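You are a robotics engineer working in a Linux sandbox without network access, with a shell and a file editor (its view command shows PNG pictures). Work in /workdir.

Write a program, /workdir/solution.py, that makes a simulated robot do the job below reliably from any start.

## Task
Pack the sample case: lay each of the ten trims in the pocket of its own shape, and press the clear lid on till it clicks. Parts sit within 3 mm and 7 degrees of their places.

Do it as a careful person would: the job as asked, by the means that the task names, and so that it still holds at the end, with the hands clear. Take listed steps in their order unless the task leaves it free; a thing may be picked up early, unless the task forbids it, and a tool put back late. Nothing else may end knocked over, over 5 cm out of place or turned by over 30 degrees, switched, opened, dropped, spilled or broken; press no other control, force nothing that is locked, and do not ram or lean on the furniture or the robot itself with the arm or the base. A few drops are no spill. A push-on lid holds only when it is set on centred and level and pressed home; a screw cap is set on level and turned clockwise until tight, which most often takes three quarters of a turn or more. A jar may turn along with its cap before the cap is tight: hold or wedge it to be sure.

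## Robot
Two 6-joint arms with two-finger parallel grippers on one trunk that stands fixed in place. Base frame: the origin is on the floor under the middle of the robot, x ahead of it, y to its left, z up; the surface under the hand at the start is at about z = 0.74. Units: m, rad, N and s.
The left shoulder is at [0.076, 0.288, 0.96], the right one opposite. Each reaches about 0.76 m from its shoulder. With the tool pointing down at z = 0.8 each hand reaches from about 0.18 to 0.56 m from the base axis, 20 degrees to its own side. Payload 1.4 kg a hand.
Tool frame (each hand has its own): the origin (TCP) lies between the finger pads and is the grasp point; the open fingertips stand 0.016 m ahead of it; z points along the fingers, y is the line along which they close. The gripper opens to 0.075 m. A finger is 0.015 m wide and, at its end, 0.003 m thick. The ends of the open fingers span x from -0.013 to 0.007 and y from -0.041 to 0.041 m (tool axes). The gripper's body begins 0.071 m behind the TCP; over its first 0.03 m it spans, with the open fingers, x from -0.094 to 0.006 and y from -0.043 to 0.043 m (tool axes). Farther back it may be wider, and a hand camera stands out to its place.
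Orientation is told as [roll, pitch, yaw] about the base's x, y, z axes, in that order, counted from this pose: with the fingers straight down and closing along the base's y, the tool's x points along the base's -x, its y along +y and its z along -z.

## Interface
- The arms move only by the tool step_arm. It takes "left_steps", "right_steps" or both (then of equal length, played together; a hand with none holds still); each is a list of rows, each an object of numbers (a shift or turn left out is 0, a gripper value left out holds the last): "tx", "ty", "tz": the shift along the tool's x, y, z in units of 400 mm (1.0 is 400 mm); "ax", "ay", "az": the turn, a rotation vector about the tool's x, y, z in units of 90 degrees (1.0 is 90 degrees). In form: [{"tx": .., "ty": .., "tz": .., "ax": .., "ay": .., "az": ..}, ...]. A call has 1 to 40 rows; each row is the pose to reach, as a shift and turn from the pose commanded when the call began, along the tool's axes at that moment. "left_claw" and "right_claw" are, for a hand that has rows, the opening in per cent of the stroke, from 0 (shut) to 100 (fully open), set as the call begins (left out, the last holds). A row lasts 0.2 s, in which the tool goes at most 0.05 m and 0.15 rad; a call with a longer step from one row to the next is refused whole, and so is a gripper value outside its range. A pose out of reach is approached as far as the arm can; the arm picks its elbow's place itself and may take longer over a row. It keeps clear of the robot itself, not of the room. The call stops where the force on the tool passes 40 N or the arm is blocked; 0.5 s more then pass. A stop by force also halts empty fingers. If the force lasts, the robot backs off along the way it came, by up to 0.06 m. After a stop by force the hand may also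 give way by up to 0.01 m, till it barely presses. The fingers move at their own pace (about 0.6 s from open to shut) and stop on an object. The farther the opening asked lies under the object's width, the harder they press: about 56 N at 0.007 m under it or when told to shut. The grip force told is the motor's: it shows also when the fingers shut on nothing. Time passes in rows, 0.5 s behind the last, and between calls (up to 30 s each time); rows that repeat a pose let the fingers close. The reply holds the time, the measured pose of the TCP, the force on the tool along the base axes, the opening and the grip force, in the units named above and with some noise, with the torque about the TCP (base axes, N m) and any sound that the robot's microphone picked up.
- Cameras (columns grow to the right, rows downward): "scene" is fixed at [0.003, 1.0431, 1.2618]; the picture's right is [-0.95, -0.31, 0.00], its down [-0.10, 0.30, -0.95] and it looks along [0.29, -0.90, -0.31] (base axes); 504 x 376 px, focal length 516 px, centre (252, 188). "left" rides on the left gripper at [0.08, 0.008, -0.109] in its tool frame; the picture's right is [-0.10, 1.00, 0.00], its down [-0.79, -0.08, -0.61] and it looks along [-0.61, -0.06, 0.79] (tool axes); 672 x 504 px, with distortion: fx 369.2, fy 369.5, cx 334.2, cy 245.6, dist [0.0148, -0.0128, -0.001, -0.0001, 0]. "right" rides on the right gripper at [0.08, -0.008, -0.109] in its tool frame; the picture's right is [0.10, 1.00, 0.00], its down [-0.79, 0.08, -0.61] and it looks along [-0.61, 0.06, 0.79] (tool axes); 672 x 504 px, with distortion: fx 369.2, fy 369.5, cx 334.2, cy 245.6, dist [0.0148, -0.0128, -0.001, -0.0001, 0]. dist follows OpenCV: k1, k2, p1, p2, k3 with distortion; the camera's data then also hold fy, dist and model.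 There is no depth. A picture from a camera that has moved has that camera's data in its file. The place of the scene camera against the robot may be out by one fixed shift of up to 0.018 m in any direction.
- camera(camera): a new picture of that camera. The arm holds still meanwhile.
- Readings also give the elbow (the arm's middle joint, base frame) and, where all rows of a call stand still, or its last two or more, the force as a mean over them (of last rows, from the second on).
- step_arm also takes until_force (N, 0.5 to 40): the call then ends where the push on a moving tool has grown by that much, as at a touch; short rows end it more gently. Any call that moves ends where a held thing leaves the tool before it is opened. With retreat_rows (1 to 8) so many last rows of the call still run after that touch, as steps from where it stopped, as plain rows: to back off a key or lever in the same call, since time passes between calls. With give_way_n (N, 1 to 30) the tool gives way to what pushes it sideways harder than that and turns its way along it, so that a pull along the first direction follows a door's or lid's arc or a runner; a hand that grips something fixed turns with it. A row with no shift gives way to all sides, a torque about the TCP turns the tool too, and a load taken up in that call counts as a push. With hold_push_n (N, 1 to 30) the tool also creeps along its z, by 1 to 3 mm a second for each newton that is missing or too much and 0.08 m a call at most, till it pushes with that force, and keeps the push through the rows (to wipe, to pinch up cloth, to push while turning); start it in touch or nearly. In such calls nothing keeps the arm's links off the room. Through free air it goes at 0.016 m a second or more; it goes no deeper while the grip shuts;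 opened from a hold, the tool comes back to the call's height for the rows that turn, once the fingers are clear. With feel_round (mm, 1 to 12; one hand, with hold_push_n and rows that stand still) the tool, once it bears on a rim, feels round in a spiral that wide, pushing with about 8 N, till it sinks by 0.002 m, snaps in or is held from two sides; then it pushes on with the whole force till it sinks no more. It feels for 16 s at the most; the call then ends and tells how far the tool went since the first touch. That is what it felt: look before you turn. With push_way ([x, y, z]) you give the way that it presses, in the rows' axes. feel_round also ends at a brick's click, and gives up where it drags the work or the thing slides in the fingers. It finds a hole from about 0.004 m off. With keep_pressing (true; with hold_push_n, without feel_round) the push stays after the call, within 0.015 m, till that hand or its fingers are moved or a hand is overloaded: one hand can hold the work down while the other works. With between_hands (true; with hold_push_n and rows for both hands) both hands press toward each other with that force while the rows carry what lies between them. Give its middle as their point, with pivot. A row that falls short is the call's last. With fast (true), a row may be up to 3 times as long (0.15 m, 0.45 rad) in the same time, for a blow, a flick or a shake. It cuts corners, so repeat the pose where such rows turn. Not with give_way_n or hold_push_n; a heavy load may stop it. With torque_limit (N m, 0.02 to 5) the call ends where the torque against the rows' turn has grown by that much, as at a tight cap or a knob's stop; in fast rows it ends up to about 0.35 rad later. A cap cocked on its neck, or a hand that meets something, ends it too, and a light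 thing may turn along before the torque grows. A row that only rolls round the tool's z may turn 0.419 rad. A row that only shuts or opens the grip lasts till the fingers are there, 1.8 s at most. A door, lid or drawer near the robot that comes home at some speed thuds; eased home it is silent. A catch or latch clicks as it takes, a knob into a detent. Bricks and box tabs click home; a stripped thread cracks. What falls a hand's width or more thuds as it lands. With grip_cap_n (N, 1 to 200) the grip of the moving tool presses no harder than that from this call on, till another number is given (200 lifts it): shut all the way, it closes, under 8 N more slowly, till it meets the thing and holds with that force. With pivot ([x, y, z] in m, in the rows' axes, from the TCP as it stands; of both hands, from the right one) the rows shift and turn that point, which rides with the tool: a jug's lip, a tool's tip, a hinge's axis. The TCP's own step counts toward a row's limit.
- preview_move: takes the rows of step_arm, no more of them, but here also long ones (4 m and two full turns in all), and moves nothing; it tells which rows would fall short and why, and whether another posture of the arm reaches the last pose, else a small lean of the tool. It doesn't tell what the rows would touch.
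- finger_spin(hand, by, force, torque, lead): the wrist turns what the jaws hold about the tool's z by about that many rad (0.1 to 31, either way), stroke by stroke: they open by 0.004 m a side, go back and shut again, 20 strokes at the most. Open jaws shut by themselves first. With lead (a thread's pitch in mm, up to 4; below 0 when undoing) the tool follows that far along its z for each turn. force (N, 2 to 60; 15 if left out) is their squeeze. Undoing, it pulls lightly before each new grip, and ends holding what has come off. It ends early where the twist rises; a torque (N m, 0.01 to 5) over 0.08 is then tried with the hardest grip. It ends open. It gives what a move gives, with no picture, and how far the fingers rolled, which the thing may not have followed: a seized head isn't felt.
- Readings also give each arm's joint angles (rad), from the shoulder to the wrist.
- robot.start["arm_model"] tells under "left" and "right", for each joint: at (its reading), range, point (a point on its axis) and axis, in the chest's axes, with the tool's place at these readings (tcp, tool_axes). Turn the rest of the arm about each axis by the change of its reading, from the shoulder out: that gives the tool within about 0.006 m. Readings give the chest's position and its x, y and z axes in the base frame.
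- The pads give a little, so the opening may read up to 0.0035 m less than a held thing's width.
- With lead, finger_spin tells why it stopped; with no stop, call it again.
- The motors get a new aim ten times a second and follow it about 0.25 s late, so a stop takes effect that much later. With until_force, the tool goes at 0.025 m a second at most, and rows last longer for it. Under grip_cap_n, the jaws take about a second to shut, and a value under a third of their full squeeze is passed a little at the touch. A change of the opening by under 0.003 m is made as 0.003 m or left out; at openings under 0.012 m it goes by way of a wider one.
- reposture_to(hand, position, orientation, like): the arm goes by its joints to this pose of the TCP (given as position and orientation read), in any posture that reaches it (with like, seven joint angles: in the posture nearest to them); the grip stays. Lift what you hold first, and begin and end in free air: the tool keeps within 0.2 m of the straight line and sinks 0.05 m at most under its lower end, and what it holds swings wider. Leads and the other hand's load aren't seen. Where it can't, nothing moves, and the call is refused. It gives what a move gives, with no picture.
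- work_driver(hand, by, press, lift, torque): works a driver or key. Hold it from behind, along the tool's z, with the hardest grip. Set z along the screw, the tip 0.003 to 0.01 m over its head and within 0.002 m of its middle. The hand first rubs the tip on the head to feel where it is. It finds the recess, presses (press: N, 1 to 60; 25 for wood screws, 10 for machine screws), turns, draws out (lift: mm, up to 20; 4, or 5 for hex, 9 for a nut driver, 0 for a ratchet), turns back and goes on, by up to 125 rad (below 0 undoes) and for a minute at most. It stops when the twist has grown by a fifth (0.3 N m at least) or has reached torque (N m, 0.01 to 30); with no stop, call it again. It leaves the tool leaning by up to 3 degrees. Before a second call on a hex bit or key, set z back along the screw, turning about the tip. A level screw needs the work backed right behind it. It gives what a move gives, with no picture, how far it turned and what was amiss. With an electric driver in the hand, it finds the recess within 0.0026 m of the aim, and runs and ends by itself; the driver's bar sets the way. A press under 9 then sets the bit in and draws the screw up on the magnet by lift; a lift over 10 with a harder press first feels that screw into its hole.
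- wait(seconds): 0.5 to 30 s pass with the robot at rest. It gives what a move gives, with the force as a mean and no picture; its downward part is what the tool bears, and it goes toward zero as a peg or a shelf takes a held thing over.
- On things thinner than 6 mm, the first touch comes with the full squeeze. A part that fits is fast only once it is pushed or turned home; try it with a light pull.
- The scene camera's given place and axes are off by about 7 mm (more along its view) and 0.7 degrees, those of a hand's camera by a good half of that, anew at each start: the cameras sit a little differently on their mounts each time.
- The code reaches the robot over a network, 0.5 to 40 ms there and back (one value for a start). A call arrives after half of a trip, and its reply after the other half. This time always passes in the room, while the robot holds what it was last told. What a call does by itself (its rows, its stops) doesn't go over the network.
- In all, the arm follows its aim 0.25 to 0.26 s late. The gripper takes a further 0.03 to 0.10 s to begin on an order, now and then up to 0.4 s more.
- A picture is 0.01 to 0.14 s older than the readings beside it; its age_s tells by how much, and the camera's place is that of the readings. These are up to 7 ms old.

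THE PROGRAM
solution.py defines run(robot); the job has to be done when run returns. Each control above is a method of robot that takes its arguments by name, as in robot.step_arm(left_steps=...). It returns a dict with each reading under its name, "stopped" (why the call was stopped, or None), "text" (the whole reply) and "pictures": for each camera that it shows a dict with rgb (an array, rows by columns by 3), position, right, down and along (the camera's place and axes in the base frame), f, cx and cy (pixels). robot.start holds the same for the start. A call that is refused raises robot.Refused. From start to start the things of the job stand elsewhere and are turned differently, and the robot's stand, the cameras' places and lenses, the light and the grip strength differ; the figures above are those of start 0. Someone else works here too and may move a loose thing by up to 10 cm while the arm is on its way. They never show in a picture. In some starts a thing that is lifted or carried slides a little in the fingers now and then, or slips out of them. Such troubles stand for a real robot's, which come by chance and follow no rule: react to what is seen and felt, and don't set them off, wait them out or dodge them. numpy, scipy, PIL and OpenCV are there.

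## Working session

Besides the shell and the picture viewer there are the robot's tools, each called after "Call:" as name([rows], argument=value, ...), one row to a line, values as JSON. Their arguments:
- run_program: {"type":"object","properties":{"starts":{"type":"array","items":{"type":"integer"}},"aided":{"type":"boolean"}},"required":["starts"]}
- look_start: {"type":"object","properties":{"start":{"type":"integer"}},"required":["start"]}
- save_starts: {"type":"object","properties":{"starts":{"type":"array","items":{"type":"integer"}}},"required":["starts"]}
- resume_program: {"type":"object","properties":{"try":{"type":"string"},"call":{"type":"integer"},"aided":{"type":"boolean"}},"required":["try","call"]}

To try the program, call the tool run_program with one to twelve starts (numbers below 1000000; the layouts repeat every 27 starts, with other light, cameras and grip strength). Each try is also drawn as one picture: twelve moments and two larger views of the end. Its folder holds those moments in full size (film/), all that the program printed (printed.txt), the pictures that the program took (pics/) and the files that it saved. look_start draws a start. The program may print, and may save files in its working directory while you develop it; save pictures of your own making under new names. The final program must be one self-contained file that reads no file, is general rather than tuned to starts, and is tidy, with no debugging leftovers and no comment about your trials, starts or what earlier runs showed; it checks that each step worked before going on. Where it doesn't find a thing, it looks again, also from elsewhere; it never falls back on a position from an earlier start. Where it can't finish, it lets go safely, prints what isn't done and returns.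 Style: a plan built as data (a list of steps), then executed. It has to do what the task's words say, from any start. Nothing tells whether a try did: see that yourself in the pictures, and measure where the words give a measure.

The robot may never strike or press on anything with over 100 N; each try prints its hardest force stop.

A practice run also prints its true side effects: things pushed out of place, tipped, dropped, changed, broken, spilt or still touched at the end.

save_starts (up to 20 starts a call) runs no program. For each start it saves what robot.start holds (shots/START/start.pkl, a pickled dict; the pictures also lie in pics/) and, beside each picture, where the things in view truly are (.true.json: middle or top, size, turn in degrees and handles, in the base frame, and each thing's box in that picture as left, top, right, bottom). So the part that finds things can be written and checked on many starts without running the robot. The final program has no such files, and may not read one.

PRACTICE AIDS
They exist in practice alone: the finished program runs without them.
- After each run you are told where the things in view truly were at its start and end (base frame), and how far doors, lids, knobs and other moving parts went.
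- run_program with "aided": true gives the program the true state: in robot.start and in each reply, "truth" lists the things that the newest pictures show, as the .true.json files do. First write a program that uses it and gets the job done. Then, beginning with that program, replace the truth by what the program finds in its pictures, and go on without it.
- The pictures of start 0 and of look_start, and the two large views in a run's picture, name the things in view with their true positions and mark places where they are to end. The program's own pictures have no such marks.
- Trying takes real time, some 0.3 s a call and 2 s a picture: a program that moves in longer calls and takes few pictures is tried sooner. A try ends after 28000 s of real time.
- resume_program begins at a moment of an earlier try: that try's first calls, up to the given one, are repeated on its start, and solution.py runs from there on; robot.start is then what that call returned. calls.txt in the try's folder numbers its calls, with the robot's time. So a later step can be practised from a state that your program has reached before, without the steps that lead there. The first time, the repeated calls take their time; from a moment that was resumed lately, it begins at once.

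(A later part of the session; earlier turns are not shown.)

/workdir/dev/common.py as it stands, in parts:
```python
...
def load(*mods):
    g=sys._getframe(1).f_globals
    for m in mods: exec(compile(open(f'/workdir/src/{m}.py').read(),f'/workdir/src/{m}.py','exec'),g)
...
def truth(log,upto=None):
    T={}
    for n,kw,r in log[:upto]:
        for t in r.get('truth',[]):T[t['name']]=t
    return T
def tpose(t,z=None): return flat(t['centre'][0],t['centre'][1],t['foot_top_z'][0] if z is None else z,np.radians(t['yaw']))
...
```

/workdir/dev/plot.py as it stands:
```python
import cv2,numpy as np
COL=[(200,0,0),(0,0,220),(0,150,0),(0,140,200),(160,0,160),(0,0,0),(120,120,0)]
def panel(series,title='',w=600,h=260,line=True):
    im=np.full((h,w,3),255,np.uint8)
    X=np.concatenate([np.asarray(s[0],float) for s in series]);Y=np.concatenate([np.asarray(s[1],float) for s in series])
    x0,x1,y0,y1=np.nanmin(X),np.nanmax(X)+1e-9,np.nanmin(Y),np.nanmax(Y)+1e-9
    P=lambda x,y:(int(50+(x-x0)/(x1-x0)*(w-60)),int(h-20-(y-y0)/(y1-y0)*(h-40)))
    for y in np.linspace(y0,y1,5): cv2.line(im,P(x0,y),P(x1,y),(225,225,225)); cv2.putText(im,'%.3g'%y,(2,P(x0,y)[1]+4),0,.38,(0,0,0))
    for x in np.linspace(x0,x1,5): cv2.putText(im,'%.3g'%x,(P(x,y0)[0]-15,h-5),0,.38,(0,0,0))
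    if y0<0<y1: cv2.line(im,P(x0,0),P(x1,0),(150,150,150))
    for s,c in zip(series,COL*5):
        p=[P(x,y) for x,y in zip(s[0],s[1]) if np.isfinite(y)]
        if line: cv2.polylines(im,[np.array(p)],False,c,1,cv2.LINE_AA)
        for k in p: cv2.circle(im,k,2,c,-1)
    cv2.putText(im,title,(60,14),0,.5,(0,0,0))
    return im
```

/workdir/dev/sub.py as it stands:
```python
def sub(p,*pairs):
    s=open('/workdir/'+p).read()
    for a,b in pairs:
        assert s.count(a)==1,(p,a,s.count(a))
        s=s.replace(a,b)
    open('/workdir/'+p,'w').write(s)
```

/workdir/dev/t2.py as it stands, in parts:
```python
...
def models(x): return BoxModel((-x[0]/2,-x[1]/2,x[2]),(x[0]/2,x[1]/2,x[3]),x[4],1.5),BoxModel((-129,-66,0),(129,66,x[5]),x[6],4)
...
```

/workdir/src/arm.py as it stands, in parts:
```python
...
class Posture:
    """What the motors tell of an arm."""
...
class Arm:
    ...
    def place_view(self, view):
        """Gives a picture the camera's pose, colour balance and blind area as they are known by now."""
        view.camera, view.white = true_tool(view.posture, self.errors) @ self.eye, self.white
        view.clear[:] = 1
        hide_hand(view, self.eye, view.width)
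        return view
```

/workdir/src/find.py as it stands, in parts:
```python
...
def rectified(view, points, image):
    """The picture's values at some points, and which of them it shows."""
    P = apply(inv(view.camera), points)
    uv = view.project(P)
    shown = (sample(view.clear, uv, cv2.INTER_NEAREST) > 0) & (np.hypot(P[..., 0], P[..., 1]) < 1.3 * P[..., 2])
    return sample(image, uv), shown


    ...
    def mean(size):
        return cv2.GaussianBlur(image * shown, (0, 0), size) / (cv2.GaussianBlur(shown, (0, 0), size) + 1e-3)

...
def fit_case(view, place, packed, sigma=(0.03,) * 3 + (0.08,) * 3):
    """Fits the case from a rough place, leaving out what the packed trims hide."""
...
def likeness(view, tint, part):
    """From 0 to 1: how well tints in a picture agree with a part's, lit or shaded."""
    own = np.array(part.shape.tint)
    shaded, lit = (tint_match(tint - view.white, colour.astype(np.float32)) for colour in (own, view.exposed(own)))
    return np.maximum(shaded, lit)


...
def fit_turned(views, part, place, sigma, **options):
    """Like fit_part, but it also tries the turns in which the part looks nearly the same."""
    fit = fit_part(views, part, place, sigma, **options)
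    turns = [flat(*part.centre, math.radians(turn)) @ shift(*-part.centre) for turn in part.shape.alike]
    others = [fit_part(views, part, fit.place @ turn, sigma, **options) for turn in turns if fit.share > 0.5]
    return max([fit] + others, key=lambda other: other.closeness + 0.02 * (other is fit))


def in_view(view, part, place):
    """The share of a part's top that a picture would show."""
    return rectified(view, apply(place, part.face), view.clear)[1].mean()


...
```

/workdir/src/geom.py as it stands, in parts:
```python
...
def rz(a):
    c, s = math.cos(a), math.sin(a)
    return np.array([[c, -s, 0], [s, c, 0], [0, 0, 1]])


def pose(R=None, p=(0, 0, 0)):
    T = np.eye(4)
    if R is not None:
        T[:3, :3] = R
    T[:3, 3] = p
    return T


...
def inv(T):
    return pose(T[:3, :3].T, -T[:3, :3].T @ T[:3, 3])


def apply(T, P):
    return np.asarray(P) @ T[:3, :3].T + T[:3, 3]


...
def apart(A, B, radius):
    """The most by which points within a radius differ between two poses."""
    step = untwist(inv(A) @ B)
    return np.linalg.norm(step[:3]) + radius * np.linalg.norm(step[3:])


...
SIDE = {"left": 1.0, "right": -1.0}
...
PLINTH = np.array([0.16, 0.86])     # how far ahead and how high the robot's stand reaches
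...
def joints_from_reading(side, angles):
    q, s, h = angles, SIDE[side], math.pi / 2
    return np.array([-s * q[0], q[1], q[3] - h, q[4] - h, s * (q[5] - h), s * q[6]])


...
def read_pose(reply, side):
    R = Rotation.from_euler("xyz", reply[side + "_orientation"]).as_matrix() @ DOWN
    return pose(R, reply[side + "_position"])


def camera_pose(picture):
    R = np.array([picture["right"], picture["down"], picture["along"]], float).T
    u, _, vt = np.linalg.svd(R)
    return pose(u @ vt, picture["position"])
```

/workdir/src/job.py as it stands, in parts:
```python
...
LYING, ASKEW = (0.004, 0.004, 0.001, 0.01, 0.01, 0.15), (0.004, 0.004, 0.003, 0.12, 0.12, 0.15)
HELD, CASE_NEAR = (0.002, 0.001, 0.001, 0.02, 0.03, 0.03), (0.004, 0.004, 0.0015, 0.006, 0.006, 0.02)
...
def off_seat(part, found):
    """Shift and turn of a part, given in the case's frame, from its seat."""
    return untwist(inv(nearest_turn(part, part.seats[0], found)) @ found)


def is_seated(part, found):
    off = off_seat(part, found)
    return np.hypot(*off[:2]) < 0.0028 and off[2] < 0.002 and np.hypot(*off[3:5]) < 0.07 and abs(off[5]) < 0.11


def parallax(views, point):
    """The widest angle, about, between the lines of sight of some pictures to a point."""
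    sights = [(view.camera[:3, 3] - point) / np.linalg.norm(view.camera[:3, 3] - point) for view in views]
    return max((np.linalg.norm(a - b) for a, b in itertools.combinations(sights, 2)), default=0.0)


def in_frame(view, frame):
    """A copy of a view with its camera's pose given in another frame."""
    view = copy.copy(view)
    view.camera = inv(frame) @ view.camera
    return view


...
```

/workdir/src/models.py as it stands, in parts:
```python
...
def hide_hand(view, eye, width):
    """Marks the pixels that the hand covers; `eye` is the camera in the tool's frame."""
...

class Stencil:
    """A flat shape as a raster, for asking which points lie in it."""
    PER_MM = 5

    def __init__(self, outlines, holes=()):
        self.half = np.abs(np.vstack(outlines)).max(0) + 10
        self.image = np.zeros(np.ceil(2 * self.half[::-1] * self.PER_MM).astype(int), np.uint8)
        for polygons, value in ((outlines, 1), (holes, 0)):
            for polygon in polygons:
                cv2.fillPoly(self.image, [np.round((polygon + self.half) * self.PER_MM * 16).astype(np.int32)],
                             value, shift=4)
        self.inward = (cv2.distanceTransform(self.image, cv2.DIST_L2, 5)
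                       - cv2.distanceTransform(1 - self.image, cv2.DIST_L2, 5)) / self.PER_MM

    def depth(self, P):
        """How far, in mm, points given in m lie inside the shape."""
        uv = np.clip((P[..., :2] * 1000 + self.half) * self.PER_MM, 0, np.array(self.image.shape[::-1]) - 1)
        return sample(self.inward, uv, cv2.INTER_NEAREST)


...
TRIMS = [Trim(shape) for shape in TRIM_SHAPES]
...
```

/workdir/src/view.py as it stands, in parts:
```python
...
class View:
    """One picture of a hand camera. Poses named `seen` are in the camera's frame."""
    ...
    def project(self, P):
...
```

View /workdir/out/m.png

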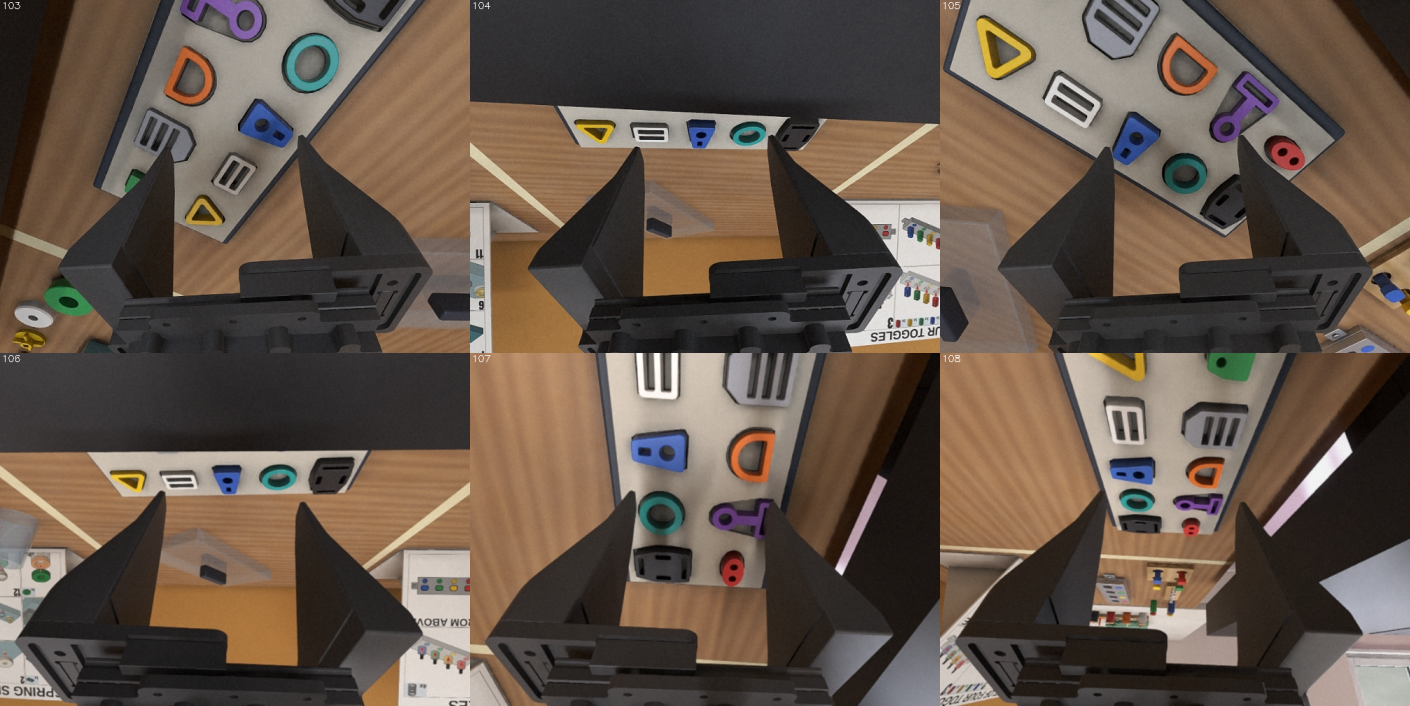

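```bash
cd /workdir && export PYTHONPATH=$PYTHONPATH:dev && cat dev/survrep.py | head -40; cat dev/mkresume.py; cat dev/findall.py | head -50
```

```text
# replays the survey of a run with the present source; gives job, views
from common import *
src=''.join(open(f'/workdir/src/{m}.py').read() for m in 'geom shapes view models find arm calib bench plan motion job'.split())
exec(compile(src,'sol','exec'))
def dbg(*a):pass
def keep(*a,**k):pass
def surveyed(run):
    f=f'/workdir/out/sv_{run}.pkl'
    if not os.path.exists(f):
        log,notes=readlog(run);N=[n for n in notes if n[0]=='bench'][-1];A=N[3]['arms'];views=[]
        mounts={s:inv(read_pose(log[0][2],s))@camera_pose(log[0][2]['pictures'][s]) for s in SIDE};last=log[0][2]
        for i,(n,kw,r) in enumerate(log[:N[1]+1]):
            if 'left_joint angles' in r: last=r
            if n=='camera':
                s=kw['camera'];p=r['pictures'][s];q=joints_from_reading(s,last[s+'_joint angles'])
                views.append((p,true_tool(Posture(s,q,q*0,camera_pose(p)@inv(mounts[s])),A[s][0])@A[s][1],A[s][1],A[s][2],last[s+'_width']))
        T={}
        for n,kw,r in log[:N[1]+1]:
            for t in r.get('truth',[]):T[t['name']]=t
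        pickle.dump((views,N[3]['case'],N[3]['loose'],T),open(f,'wb'))
    V,case,loose,T=pickle.load(open(f,'rb'));views=[]
    for p,cam,eye,white,width in V:
        v=View(p);v.camera,v.white,v.width=cam,white,width;hide_hand(v,eye,width);views.append(v)
    P=apply(case,grid((0,0,0),(.12,.06),.01).reshape(-1,3))
    for w in {tuple(v.white) for v in views}:
        vs=[v for v in views if tuple(v.white)==w];new=insert_tint([v for v in vs if rectified(v,P,v.clear)[1].mean()>.6][-4:],case)
        for v in vs:v.white=new
    return views,case,loose,T
# mkresume.py RUN CALL : writes dev/x_state.py (survey replaced by the state of that try); build with ../dev/x_state.py
from common import *
import base64,zlib
load('geom','shapes','view','models')
run,call=sys.argv[1],int(sys.argv[2])
log,notes=pickle.load(open(f'runs/{run}/log.pkl','rb'))
ks=[n[3] for n in notes if n[0]=='bench'];k=dict(ks[0]);T=truth(log,call+1)
C=tpose(T['sample case'],.761)
if apart(C,k['case'],1)>1.5: C=C@pose(rz(math.pi))
k['case']=C;k['loose']={};k['packed']=[]
for p in TRIMS+[LID]:
    P=tpose(T['sample case lid' if p is LID else p.name])
    if p is not LID and abs(P[2,3]-.756)<.001: k['packed'].append(p.name)
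    else: k['loose'][p.name]=P
k={a:(b.tolist() if isinstance(b,np.ndarray) else b) for a,b in k.items()}
k['loose']={a:b.tolist() for a,b in k['loose'].items()};k['arms']={s:[x.tolist() for x in v] for s,v in k['arms'].items()}
blob=base64.b64encode(zlib.compress(json.dumps(k).encode())).decode()
open('dev/x_state.py','w').write(f'''

def _survey(self):
    import json, base64, zlib
    k = json.loads(zlib.decompress(base64.b64decode("{blob}")))
    b = self.bench; b.relief = np.array(k['relief'], np.float32); b.upright = np.array(k['upright'], np.float32); b.case = np.array(k['case'])
    for p in TRIMS + [LID]:
        if p.name in k['packed']: b.packed[p] = p.seats[0]
        else: b.loose[p] = np.array(k['loose'][p.name])
    for s, a in self.arms.items(): a.errors, a.eye, a.white = map(np.array, k['arms'][s])
    b.corners = b.blocks() + [np.array([(.3,-.3,.74),(.3,.3,.74),(.7,.25,.74),(.7,-.25,.74)])]
    keep('bench', relief=b.relief, case=b.case, loose={{p.name: T for p, T in b.loose.items()}}, arms={{s: (a.errors, a.eye, a.white) for s, a in self.arms.items()}})
Job.survey = _survey
''')
print(len(k['packed']),list(k['loose']))
# finder on the surveys of runs: weakest parts and errors
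from survrep import *
import survrep
for run in sys.argv[1:]:
    views,case,loose,T=surveyed(run);j=Job.__new__(Job);j.bench=Bench();j.bench.case=case;out=[]
    best=collections.defaultdict(list) if 0 else {}
    real=survrep.search_part
    def spy(view,part,top,sigma):
        f=real(view,part,top,sigma);t=T.get('sample case lid' if part is LID else part.name)
        s=f.score*min(1,f.cover/(.5 if part is LID else .85));ok=t is not None and np.linalg.norm(f.place[:2,3]-t['centre'][:2])<.008
        best.setdefault((part.name,ok),[]).append(s);return f
    survrep.search_part=spy;t0=time.time();j.find(TRIMS+[LID],views);survrep.search_part=real
    for p in TRIMS+[LID]:
        t=T.get('sample case lid' if p is LID else p.name);g=sorted(best.get((p.name,True),[0]))[::-1];b=max(best.get((p.name,False),[0]))
        if p not in j.bench.loose: out.append('MISSED '+p.name)
        elif t and apart(nearest_turn(p,j.bench.loose[p],tpose(t)),tpose(t),.02)>.008: out.append('WRONG %s %.3f'%(p.name,apart(nearest_turn(p,j.bench.loose[p],tpose(t)),tpose(t),.02)))
        if g[0]<.88 or b>.72: out.append('%s true %.2f(%d) false %.2f'%(p.name.split()[-2:][0][:5]+p.name.split()[-1][:2],g[0],sum(x>.76 for x in g),b))
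    print(run[4:],np.round(views[0].white,2),*out,'%.0fs'%(time.time()-t0),sep=' | ',flush=True)
```

```bash
cd /workdir && export PYTHONPATH=$PYTHONPATH:dev && cat > dev/anyview.py <<'E'
# views of any pictures of a run (numbered as p in dbg.txt), with the truth at that time
from common import *
src=''.join(open(f'/workdir/src/{m}.py').read() for m in 'geom shapes view models find arm calib bench plan motion job'.split())
exec(compile(src,'sol','exec'))
VERB=[False]
def dbg(*a):
    if VERB[0]: print(*a)
def keep(*a,**k):pass
def views_at(run,which):
    log,notes=pickle.load(open(f'/workdir/runs/{run}/log.pkl','rb'))
    files=[f for f in sorted(glob.glob(f'/workdir/runs/{run}/pics/*.png'),key=lambda f:int(os.path.basename(f).split('_')[0])) if not os.path.basename(f).startswith('000_')]
    N=[n for n in notes if n[0]=='bench'][-1];A=N[3]['arms'];out={};T={};k=0
    files=files[len(files)-sum(n=='camera' for n,_,_ in log):]
    mounts={s:inv(read_pose(log[0][2],s))@camera_pose(log[0][2]['pictures'][s]) for s in SIDE};last=log[0][2]
    for i,(n,kw,r) in enumerate(log):
        if 'left_joint angles' in r: last=r
        for t in r.get('truth',[]):T[t['name']]=t
        if n=='camera':
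            k+=1
            if which is None or k in which:
                s=kw['camera'];p=dict(r['pictures'][s]);p['rgb']=cv2.imread(files[k-1])[...,::-1].copy();q=joints_from_reading(s,last[s+'_joint angles'])
                v=View(p);v.posture=Posture(s,q,q*0,camera_pose(p)@inv(mounts[s]));v.width=last[s+'_width']
                a=Arm.__new__(Arm);a.errors,a.eye,a.white=A[s];a.place_view(v);v.truth=dict(T);v.call=i;v.k=k;v.eye=a.eye
                yield v
def true_case(v,like=None):
    C=tpose(v.truth['sample case'],.761)
    return C
E
cat > /tmp/a.py <<'E'
from anyview import *
ims=[]
for run,w in (('041_start291',[104,106,108,107]),('041_start276',None)):
  for v in views_at(run,w):
    if w is None and not (v.camera[0,3]<.2): continue
    im=v.rgb.astype(np.uint8).copy()
    for x,z,c in ((.16,.86,(255,0,0)),(.14,.86,(0,255,0)),(.16,.8,(0,0,255))):
        P=np.c_[np.full(200,x),np.linspace(-.6,.6,200),np.full(200,z)];Pc=apply(inv(v.camera),P);ok=(Pc[:,2]>.02)&(np.hypot(Pc[:,0],Pc[:,1])<1.3*Pc[:,2])
        for u in v.project(Pc[ok]): cv2.circle(im,tuple(int(a) for a in u),1,c,-1)
    print(run,v.k,v.camera[:3,3]);ims.append(im)
    if len(ims)==6:break
while len(ims)<6: ims.append(ims[0]*0)
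cv2.imwrite('out/m.png',np.vstack([np.hstack(ims[:3]),np.hstack(ims[3:6])])[...,::-1])
E
python /tmp/a.py
```

```text
041_start291 104 [ 0.091 -0.004  0.92 ]
041_start291 106 [0.093 0.048 0.923]
041_start291 107 [ 0.277 -0.019  0.943]
041_start291 108 [ 0.279 -0.15   0.912]
041_start276 1 [0.171 0.404 1.036]
041_start276 8 [0.153 0.095 1.032]
```

View /workdir/out/m.png

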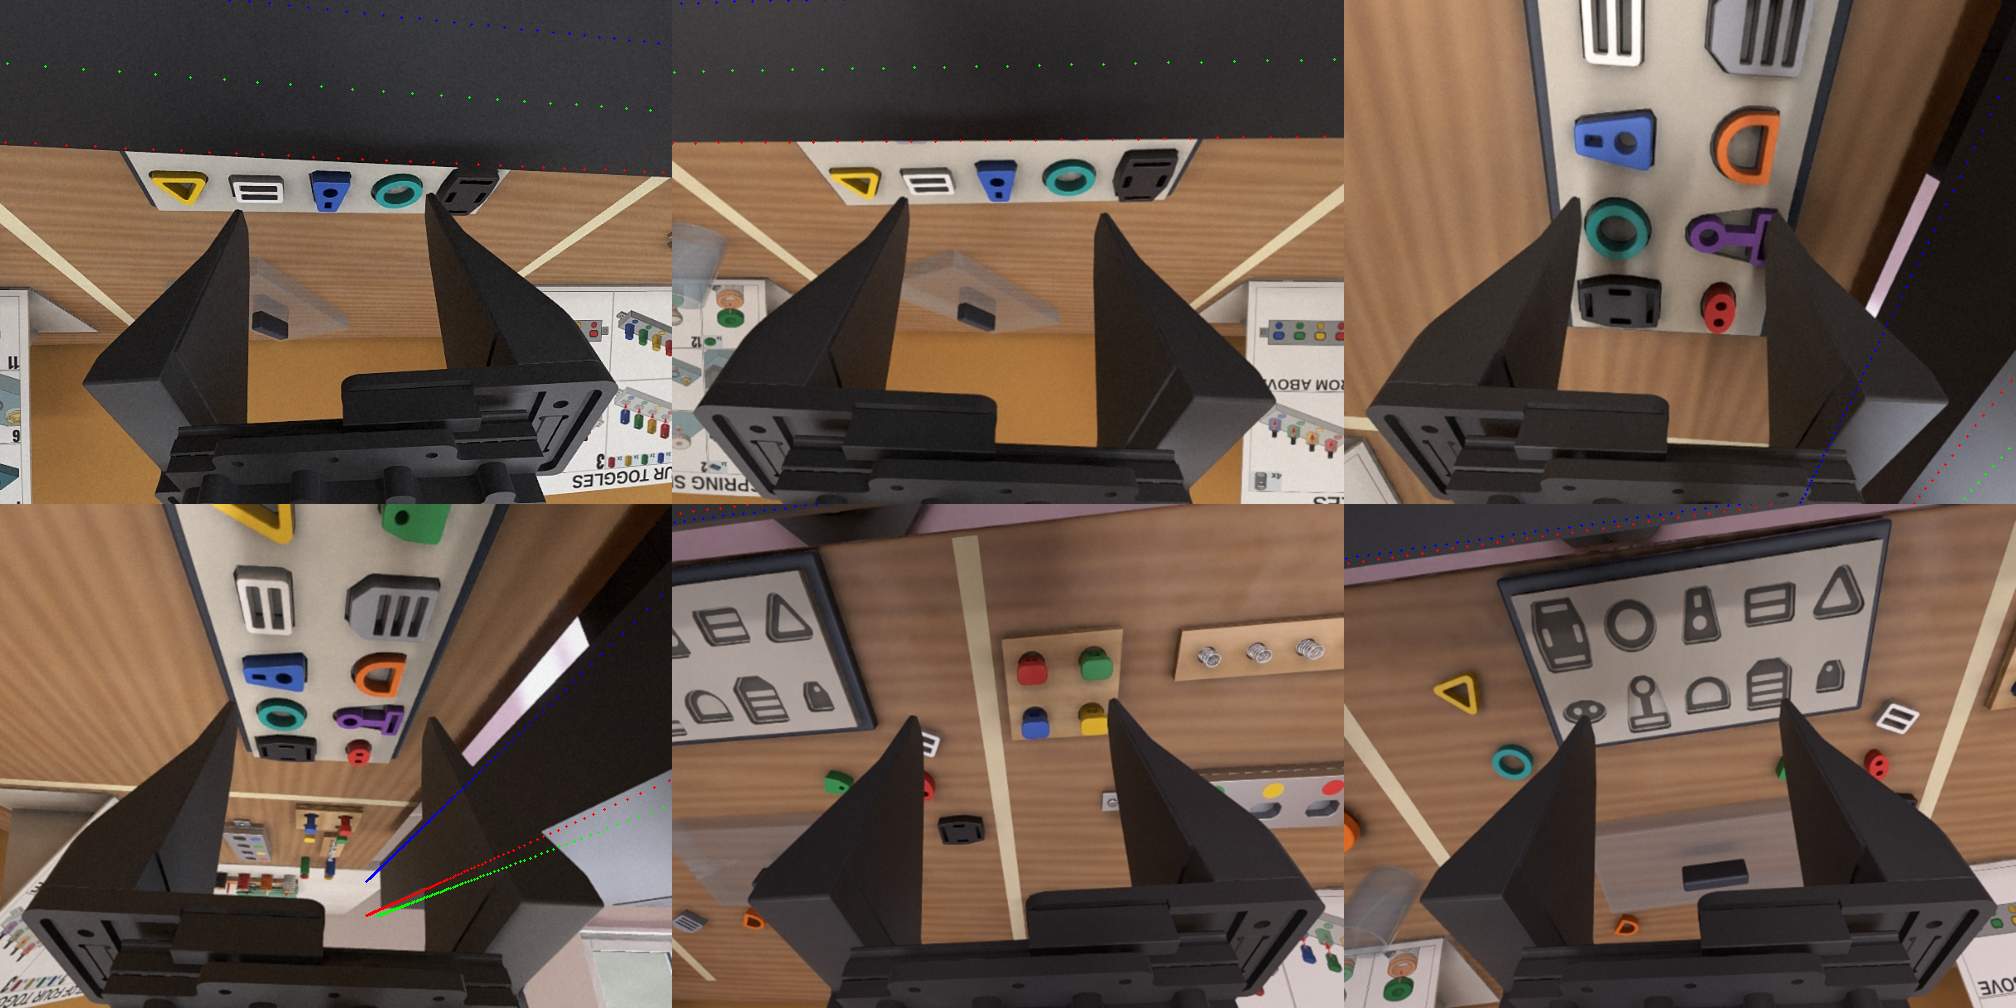

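```bash
cd /workdir && export PYTHONPATH=$PYTHONPATH:dev && cat > /tmp/t.py <<'E'
from sub import sub
sub('src/models.py',('''class Stencil:''','''def hide_plinth(view):
    """Marks the pixels that look past the table onto the robot's stand."""
    edge = np.insert(PLINTH + 0.003, 1, 0) - view.camera[:3, 3]
    normal = np.cross(edge, (0, 1, 0)) @ view.camera[:3, :3]
    v, u = np.indices(view.clear.shape, sparse=True)
    x, y = (u - view.centre[0]) / view.focal[0], (v - view.centre[1]) / view.focal[1]
    view.clear[x * normal[0] + y * normal[1] + normal[2] < 0] = 0


class Stencil:'''))
sub('src/arm.py',('''        hide_hand(view, self.eye, view.width)
''','''        hide_hand(view, self.eye, view.width)
        hide_plinth(view)
'''))
E
python /tmp/t.py; cat > dev/empty.py <<'E'
# judge on empty pockets (survey views) and on full ones (last inspection)
from anyview import *
for run in sys.argv[1:]:
    lines=open(f'runs/{run}/dbg.txt').read().split('\n')
    pk=lambda l:int(l.split()[2][1:])
    n=pk([l for l in lines if 'calibrated' in l][0]);m=pk([l for l in lines if 'MOVE lid' in l or 'FAILED press' in l][-1])
    for name,w,packed in (('empty',range(n-9,n+1),{}),('full',range(m-7,m+1),{p:p.seats[0] for p in TRIMS})):
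        V=[]
        for v in views_at(run,set(w)):
            f=max((fit_case(v,true_case(v)@pose(rz(a)),packed,CASE_NEAR) for a in (0,math.pi)),key=lambda f:f.count)
            if f.share>.7: V.append(in_frame(v,f.place))
        out=[]
        for p in TRIMS:
            S=[v for v in V if in_view(v,p,p.seats[0])>.95]
            pairs=[(a,b) for a,b in itertools.combinations(S,2) if parallax([a,b],p.seats[0][:3,3])>.45][:4]
            R=[]
            for vs in [[v] for v in S[:3]]+pairs:
                f=fit_turned(list(vs),p,p.seats[0],ASKEW,feet=False);R.append((f.share,f.score,off_seat(p,f.place)[2]*1e3,len(vs),is_seated(p,f.place)))
            if R:
                r=(max if name=='empty' else min)(R);out.append('%s %.2f/%.2f z%.1f n%d%s'%(p.name[:3]+p.name.split()[-1][:2],*r[:4],'' if r[4] else ' no'))
        print(run[4:],name,*out,sep=' | ',flush=True)
E
python dev/empty.py 041_start288 041_start290 041_start296 040_start270 2>&1 | cut -c1-400
```

```text
start288 | empty | strbu 0.74/0.24 z-1.5 n1 | rouri 0.93/0.04 z-3.9 n1 no | wedlo 0.83/0.03 z-0.0 n1 no | strsl 0.95/0.00 z-0.9 n1 no | triri 0.98/0.07 z-2.9 n1 no | ovalo 0.69/0.04 z-1.8 n1 no | strho 0.95/0.04 z-4.2 n1 | halri 0.86/0.08 z0.8 n1 | ladlo 0.81/0.10 z-0.9 n1 | belen 0.73/0.03 z-1.5 n1 no
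start288 | full | strbu 0.35/0.00 z2.7 n1 no | rouri 0.37/0.02 z-0.6 n1 no | wedlo 0.38/0.01 z-0.3 n1 no | strsl 0.35/0.07 z0.1 n1 | triri 0.29/0.01 z-0.0 n1 | ovalo 0.27/0.01 z0.3 n1 | strho 0.41/0.02 z-0.3 n1 | halri 0.30/0.01 z0.2 n1 | ladlo 0.32/0.10 z0.5 n1 no | belen 0.38/0.02 z-0.6 n1
start290 | empty | strbu 0.57/0.13 z0.4 n1 no | rouri 0.83/0.03 z-3.7 n1 | wedlo 0.62/0.02 z-0.5 n1 no | strsl 0.92/0.00 z-1.1 n1 no | triri 0.83/0.07 z-8.6 n2 no | ovalo 0.42/0.02 z-1.8 n2 | strho 1.00/0.04 z-9.2 n2 | halri 0.91/0.09 z-3.7 n1 no | ladlo 0.97/0.04 z-4.6 n1 | belen 0.57/0.03 z-1.1 n1 no
start290 | full | strbu 0.70/0.70 z-0.2 n2 | rouri 0.80/0.80 z0.2 n2 | wedlo 0.92/0.92 z0.2 n2 | strsl 0.96/0.96 z0.4 n2 | triri 0.78/0.05 z0.3 n1 | ovalo 0.94/0.94 z-0.9 n1 | strho 0.91/0.91 z-0.6 n1 | halri 0.96/0.91 z-0.1 n1 | ladlo 0.92/0.92 z0.3 n2 | belen 0.90/0.90 z0.5 n2
start296 | empty | strbu 0.72/0.56 z-0.3 n1 | rouri 0.89/0.04 z-2.9 n1 | wedlo 0.65/0.02 z-0.1 n1 | strsl 0.92/0.02 z-0.7 n1 no | triri 0.76/0.06 z-0.9 n1 no | ovalo 0.58/0.03 z-1.1 n1 | strho 0.96/0.04 z-4.0 n1 no | halri 0.96/0.09 z-2.4 n1 no | ladlo 0.98/0.08 z-3.3 n1 | belen 0.59/0.03 z-1.3 n1 no
start296 | full | strbu 0.53/0.53 z-0.1 n2 | rouri 0.87/0.87 z0.3 n2 | wedlo 0.96/0.96 z0.2 n2 | strsl 0.98/0.98 z0.3 n2 | triri 0.96/0.96 z0.4 n1 | ovalo 0.96/0.96 z-0.1 n1 | strho 0.58/0.58 z0.1 n2 | halri 0.94/0.94 z0.1 n2 | ladlo 0.90/0.90 z0.1 n2
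start270 | empty | strbu 0.61/0.28 z-2.8 n1 no | rouri 0.79/0.04 z-1.4 n1 no | wedlo 0.80/0.03 z-0.4 n1 no | strsl 0.91/0.01 z-1.0 n1 no | triri 0.97/0.07 z-2.5 n1 no | ovalo 0.95/0.05 z-3.0 n1 no | strho 0.95/0.05 z-5.2 n1 no | halri 0.82/0.07 z0.7 n1 | ladlo 0.96/0.24 z-4.5 n1 | belen 0.82/0.04 z0.1 n1
start270 | full | strbu 0.94/0.94 z-0.1 n1 | rouri 0.58/0.58 z-0.6 n2 | wedlo 0.60/0.60 z0.5 n2 | strsl 0.74/0.50 z-0.9 n2 | triri 0.49/0.02 z-0.7 n1 | ovalo 0.96/0.96 z0.3 n2 | strho 0.22/0.01 z-0.3 n1 | halri 0.42/0.22 z-1.2 n2 no | ladlo 0.44/0.44 z-0.9 n2 | belen 0.31/0.01 z0.5 n1 no
```

```bash
cd /workdir && export PYTHONPATH=$PYTHONPATH:dev && cat > dev/empty.py <<'E'
# judge on empty pockets (survey views) and on full ones (last inspection)
from anyview import *
def colour(v,p,place):
    tint,shown=rectified(v,apply(place,p.face),v.tint)
    return np.mean(likeness(v,tint[shown],p)) if shown.any() else 0
rows=[]
for run in sys.argv[1:]:
    lines=open(f'runs/{run}/dbg.txt').read().split('\n');notes=pickle.load(open(f'runs/{run}/log.pkl','rb'))[1]
    pk=lambda l:int(l.split()[2][1:])
    n=pk([l for l in lines if 'calibrated' in l][0]);C0=[x for x in notes if x[0]=='bench'][0][3]['case']
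    cnt=collections.Counter(x[2] for x in notes if x[0]=='seated');m=[k for k in cnt if cnt[k]>=10]
    sets=[('empty',range(n-9,n+1),{},C0)]
    if m:
        m=m[0];m0=max(k for k in cnt if k<m);sets.append(('full',range(m0+1,m+1),{p:p.seats[0] for p in TRIMS},C0))
    for name,w,packed,C in sets:
        V=[]
        for v in views_at(run,set(w)):
            T=min((true_case(v)@pose(rz(a)) for a in (0,math.pi)),key=lambda T:apart(T,C,1))
            f=fit_case(v,T,packed,CASE_NEAR)
            if f.share>.55 and f.count>=90: V.append(in_frame(v,f.place))
        for p in TRIMS:
            S=[v for v in V if in_view(v,p,p.seats[0])>.95]
            pairs=[(a,b) for a,b in itertools.combinations(S,2) if parallax([a,b],p.seats[0][:3,3])>.45][::2][:3]
            for vs in [[v] for v in S[:2]]+pairs+([S] if len(S)>2 else []):
                f=fit_turned(list(vs),p,p.seats[0],ASKEW,feet=False);c=[colour(v,p,f.place) for v in vs]
                rows.append((run,name,p.name,len(vs),f.share,off_seat(p,f.place)[2]*1e3,max(c),np.mean(c),is_seated(p,f.place)))
pickle.dump(rows,open('out/empty_%s.pkl'%sys.argv[1],'wb'))
E
(python dev/empty.py $(cd runs; ls -d 041_start*) &  python dev/empty.py $(cd runs; ls -d 040_start*); wait) 2>&1 | tail -3
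cat > /tmp/b.py <<'E'
import pickle,glob,numpy as np
R=sum((pickle.load(open(f,'rb')) for f in glob.glob('out/empty_*.pkl')),[])
for multi in (0,1):
  print('multi',multi)
  for n in sorted({r[2] for r in R}):
    E=np.array([r[4:] for r in R if r[1]=='empty' and r[2]==n and (r[3]>1)==multi],float);F=np.array([r[4:] for r in R if r[1]=='full' and r[2]==n and (r[3]>1)==multi],float)
    e=E[(E[:,0]>.6)];ez=e[e[:,1]>-2.5]
    print('%-16s empty n%d pass %d, z ok %d, colour max %.2f/%.2f | full n%d share<.6 %d min %.2f z %.1f..%.1f colour min %.2f p5 %.2f'%(n,len(E),len(e),len(ez),e[:,2].max(initial=0),ez[:,2].max(initial=0),len(F),(F[:,0]<.6).sum(),F[:,0].min(),F[:,1].min(),F[:,1].max(),F[:,2].min(),np.percentile(F[:,2],5)))
E
python /tmp/b.py
```

```text
multi 0
bell cord end    empty n36 pass 14, z ok 14, colour max 0.03/0.03 | full n35 share<.6 0 min 0.89 z -0.8..0.3 colour min 0.60 p5 0.71
half-round ring  empty n36 pass 35, z ok 32, colour max 0.07/0.07 | full n36 share<.6 0 min 0.93 z -0.7..0.7 colour min 0.41 p5 0.43
ladder lock      empty n36 pass 36, z ok 27, colour max 0.41/0.41 | full n36 share<.6 0 min 0.84 z -0.6..1.0 colour min 0.74 p5 0.81
oval cord lock   empty n36 pass 11, z ok 10, colour max 0.04/0.04 | full n36 share<.6 0 min 0.90 z -0.5..1.3 colour min 0.56 p5 0.73
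round ring       empty n36 pass 24, z ok 15, colour max 0.03/0.03 | full n36 share<.6 0 min 0.74 z -0.7..1.3 colour min 0.32 p5 0.65
strap buckle     empty n36 pass 13, z ok 12, colour max 0.60/0.60 | full n36 share<.6 0 min 0.77 z -2.1..0.5 colour min 0.46 p5 0.50
strap hook       empty n36 pass 18, z ok 9, colour max 0.03/0.03 | full n36 share<.6 0 min 0.92 z -0.8..1.3 colour min 0.82 p5 0.87
strap slider     empty n36 pass 36, z ok 35, colour max 0.68/0.68 | full n36 share<.6 0 min 0.97 z -0.7..0.5 colour min 0.53 p5 0.57
triangle ring    empty n36 pass 36, z ok 33, colour max 0.06/0.06 | full n35 share<.6 0 min 0.86 z -0.6..0.9 colour min 0.41 p5 0.54
wedge cord lock  empty n36 pass 19, z ok 19, colour max 0.03/0.03 | full n36 share<.6 0 min 0.88 z -0.8..1.5 colour min 0.74 p5 0.82
multi 1
bell cord end    empty n72 pass 4, z ok 1, colour max 0.03/0.03 | full n42 share<.6 0 min 0.87 z -0.3..0.6 colour min 0.80 p5 0.84
half-round ring  empty n72 pass 49, z ok 27, colour max 0.08/0.08 | full n72 share<.6 0 min 0.66 z -0.2..0.9 colour min 0.53 p5 0.63
ladder lock      empty n72 pass 50, z ok 38, colour max 0.37/0.37 | full n62 share<.6 0 min 0.89 z 0.0..0.8 colour min 0.89 p5 0.93
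oval cord lock   empty n72 pass 7, z ok 3, colour max 0.04/0.04 | full n39 share<.6 0 min 0.87 z -0.0..0.6 colour min 0.88 p5 0.89
round ring       empty n72 pass 31, z ok 20, colour max 0.03/0.03 | full n66 share<.6 0 min 0.77 z -0.2..0.6 colour min 0.52 p5 0.77
strap buckle     empty n72 pass 5, z ok 2, colour max 0.60/0.60 | full n30 share<.6 0 min 0.70 z -0.3..0.7 colour min 0.52 p5 0.69
strap hook       empty n72 pass 32, z ok 24, colour max 0.03/0.03 | full n58 share<.6 0 min 0.83 z 0.2..1.1 colour min 0.87 p5 0.93
strap slider     empty n72 pass 54, z ok 36, colour max 0.60/0.60 | full n70 share<.6 0 min 0.96 z -0.1..0.8 colour min 0.60 p5 0.82
triangle ring    empty n72 pass 52, z ok 18, colour max 0.06/0.06 | full n44 share<.6 0 min 0.89 z -0.1..0.6 colour min 0.74 p5 0.78
wedge cord lock  empty n72 pass 14, z ok 9, colour max 0.03/0.03 | full n72 share<.6 0 min 0.77 z -0.7..1.1 colour min 0.80 p5 0.85
```

```bash
cd /workdir && export PYTHONPATH=$PYTHONPATH:dev && cat > /tmp/b.py <<'E'
import pickle,glob,numpy as np
R=sum((pickle.load(open(f,'rb')) for f in glob.glob('out/empty_*.pkl')),[])
for multi in (0,1):
  for n in ('ladder lock','strap buckle','strap slider'):
    for seated in (1,0):
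      e=[r for r in R if r[1]=='empty' and r[2]==n and (r[3]>1)==multi and r[4]>.6 and r[8]==seated and r[6]>.25]
      print(multi,n,'seated' if seated else 'askew',len(e),' '.join('%.2f/%.0f/%.2f'%r[4:7] for r in e[:12]))
E
python /tmp/b.py
cat > /tmp/c.py <<'E'
from anyview import *
def colour(v,p,place):
    tint,shown=rectified(v,apply(place,p.face),v.tint)
    return np.mean(likeness(v,tint[shown],p)) if shown.any() else 0
D=collections.defaultdict(list)
for run in sorted(os.listdir('runs')):
    if run[:3] not in('039','040','041'):continue
    notes=pickle.load(open(f'runs/{run}/log.pkl','rb'))[1];N={x[2]:x[3] for x in notes if x[0]=='seated' and x[3]['views']==1}
    for v in views_at(run,set(N)):
        k=N[v.k];p=[t for t in TRIMS if t.name==k['part']][0]
        if k['share']>.6: D[p.name].append(colour(v,p,v.camera@k['seen']))
for n in D: print(n,len(D[n]),np.round(sorted(D[n])[:8],2))
E
python /tmp/c.py
```

```text
0 ladder lock seated 10 0.76/-2/0.41 0.72/-0/0.26 0.75/-2/0.26 0.74/-1/0.34 0.73/-1/0.25 0.70/-1/0.26 0.73/-0/0.35 0.78/-2/0.30 0.66/-1/0.38 0.77/-2/0.33
0 ladder lock askew 3 0.86/-3/0.25 0.65/-1/0.29 0.69/-0/0.27
0 strap buckle seated 3 0.71/-1/0.33 0.67/-2/0.44 0.72/-0/0.46
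0 strap buckle askew 8 0.71/-2/0.34 0.66/1/0.36 0.92/-0/0.47 0.62/0/0.33 0.73/0/0.60 0.62/-1/0.28 0.85/0/0.43 0.63/-0/0.28
0 strap slider seated 16 0.75/-1/0.49 0.83/-0/0.26 0.83/-1/0.25 0.80/-1/0.32 0.73/-1/0.26 0.73/-1/0.29 0.84/-1/0.43 0.70/0/0.28 0.81/-1/0.31 0.73/-0/0.49 0.79/-1/0.53 0.74/-1/0.68
0 strap slider askew 2 0.74/-1/0.34 0.73/-2/0.42
1 ladder lock seated 20 0.62/1/0.37 0.76/-1/0.26 0.66/-2/0.26 0.65/-2/0.27 0.63/0/0.25 0.76/-2/0.29 0.67/1/0.35 0.62/-3/0.30 0.84/-5/0.31 0.76/-1/0.35 0.70/-2/0.26 0.66/-3/0.30
1 ladder lock askew 19 0.67/-3/0.37 0.65/-1/0.31 0.63/-3/0.26 0.61/-2/0.30 0.70/0/0.34 0.70/2/0.33 0.74/-0/0.32 0.69/-1/0.27 0.62/1/0.27 0.64/-1/0.30 0.68/-1/0.29 0.70/-2/0.29
1 strap buckle seated 3 0.64/-3/0.42 0.61/-5/0.30 0.62/-2/0.27
1 strap buckle askew 2 0.64/-1/0.60 0.64/-5/0.51
1 strap slider seated 26 0.61/-2/0.48 0.74/-3/0.49 0.68/-0/0.33 0.75/-0/0.38 0.79/-5/0.31 0.78/-2/0.37 0.81/-4/0.32 0.78/-2/0.44 0.76/-3/0.42 0.81/-2/0.44 0.64/-1/0.43 0.84/-5/0.44
1 strap slider askew 17 0.66/1/0.60 0.76/1/0.33 0.75/-3/0.41 0.70/0/0.44 0.64/-2/0.25 0.70/1/0.37 0.73/-1/0.34 0.66/-3/0.36 0.77/-0/0.52 0.78/1/0.56 0.82/-4/0.30 0.69/1/0.47
half-round ring 26 [0.53 0.61 0.68 0.7  0.7  0.71 0.71 0.73]
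strap hook 26 [0.84 0.91 0.92 0.93 0.93 0.93 0.94 0.94]
strap slider 27 [0.7  0.71 0.74 0.74 0.74 0.75 0.76 0.78]
triangle ring 27 [0.58 0.63 0.66 0.69 0.71 0.75 0.77 0.78]
oval cord lock 27 [0.8  0.83 0.84 0.84 0.86 0.88 0.9  0.91]
round ring 26 [0.48 0.71 0.79 0.79 0.8  0.82 0.83 0.85]
strap buckle 27 [0.16 0.52 0.63 0.65 0.67 0.67 0.68 0.68]
ladder lock 27 [0.68 0.69 0.76 0.78 0.79 0.82 0.83 0.84]
wedge cord lock 28 [0.76 0.87 0.88 0.88 0.9  0.9  0.91 0.92]
bell cord end 32 [0.01 0.72 0.83 0.84 0.89 0.89 0.91 0.91]
```

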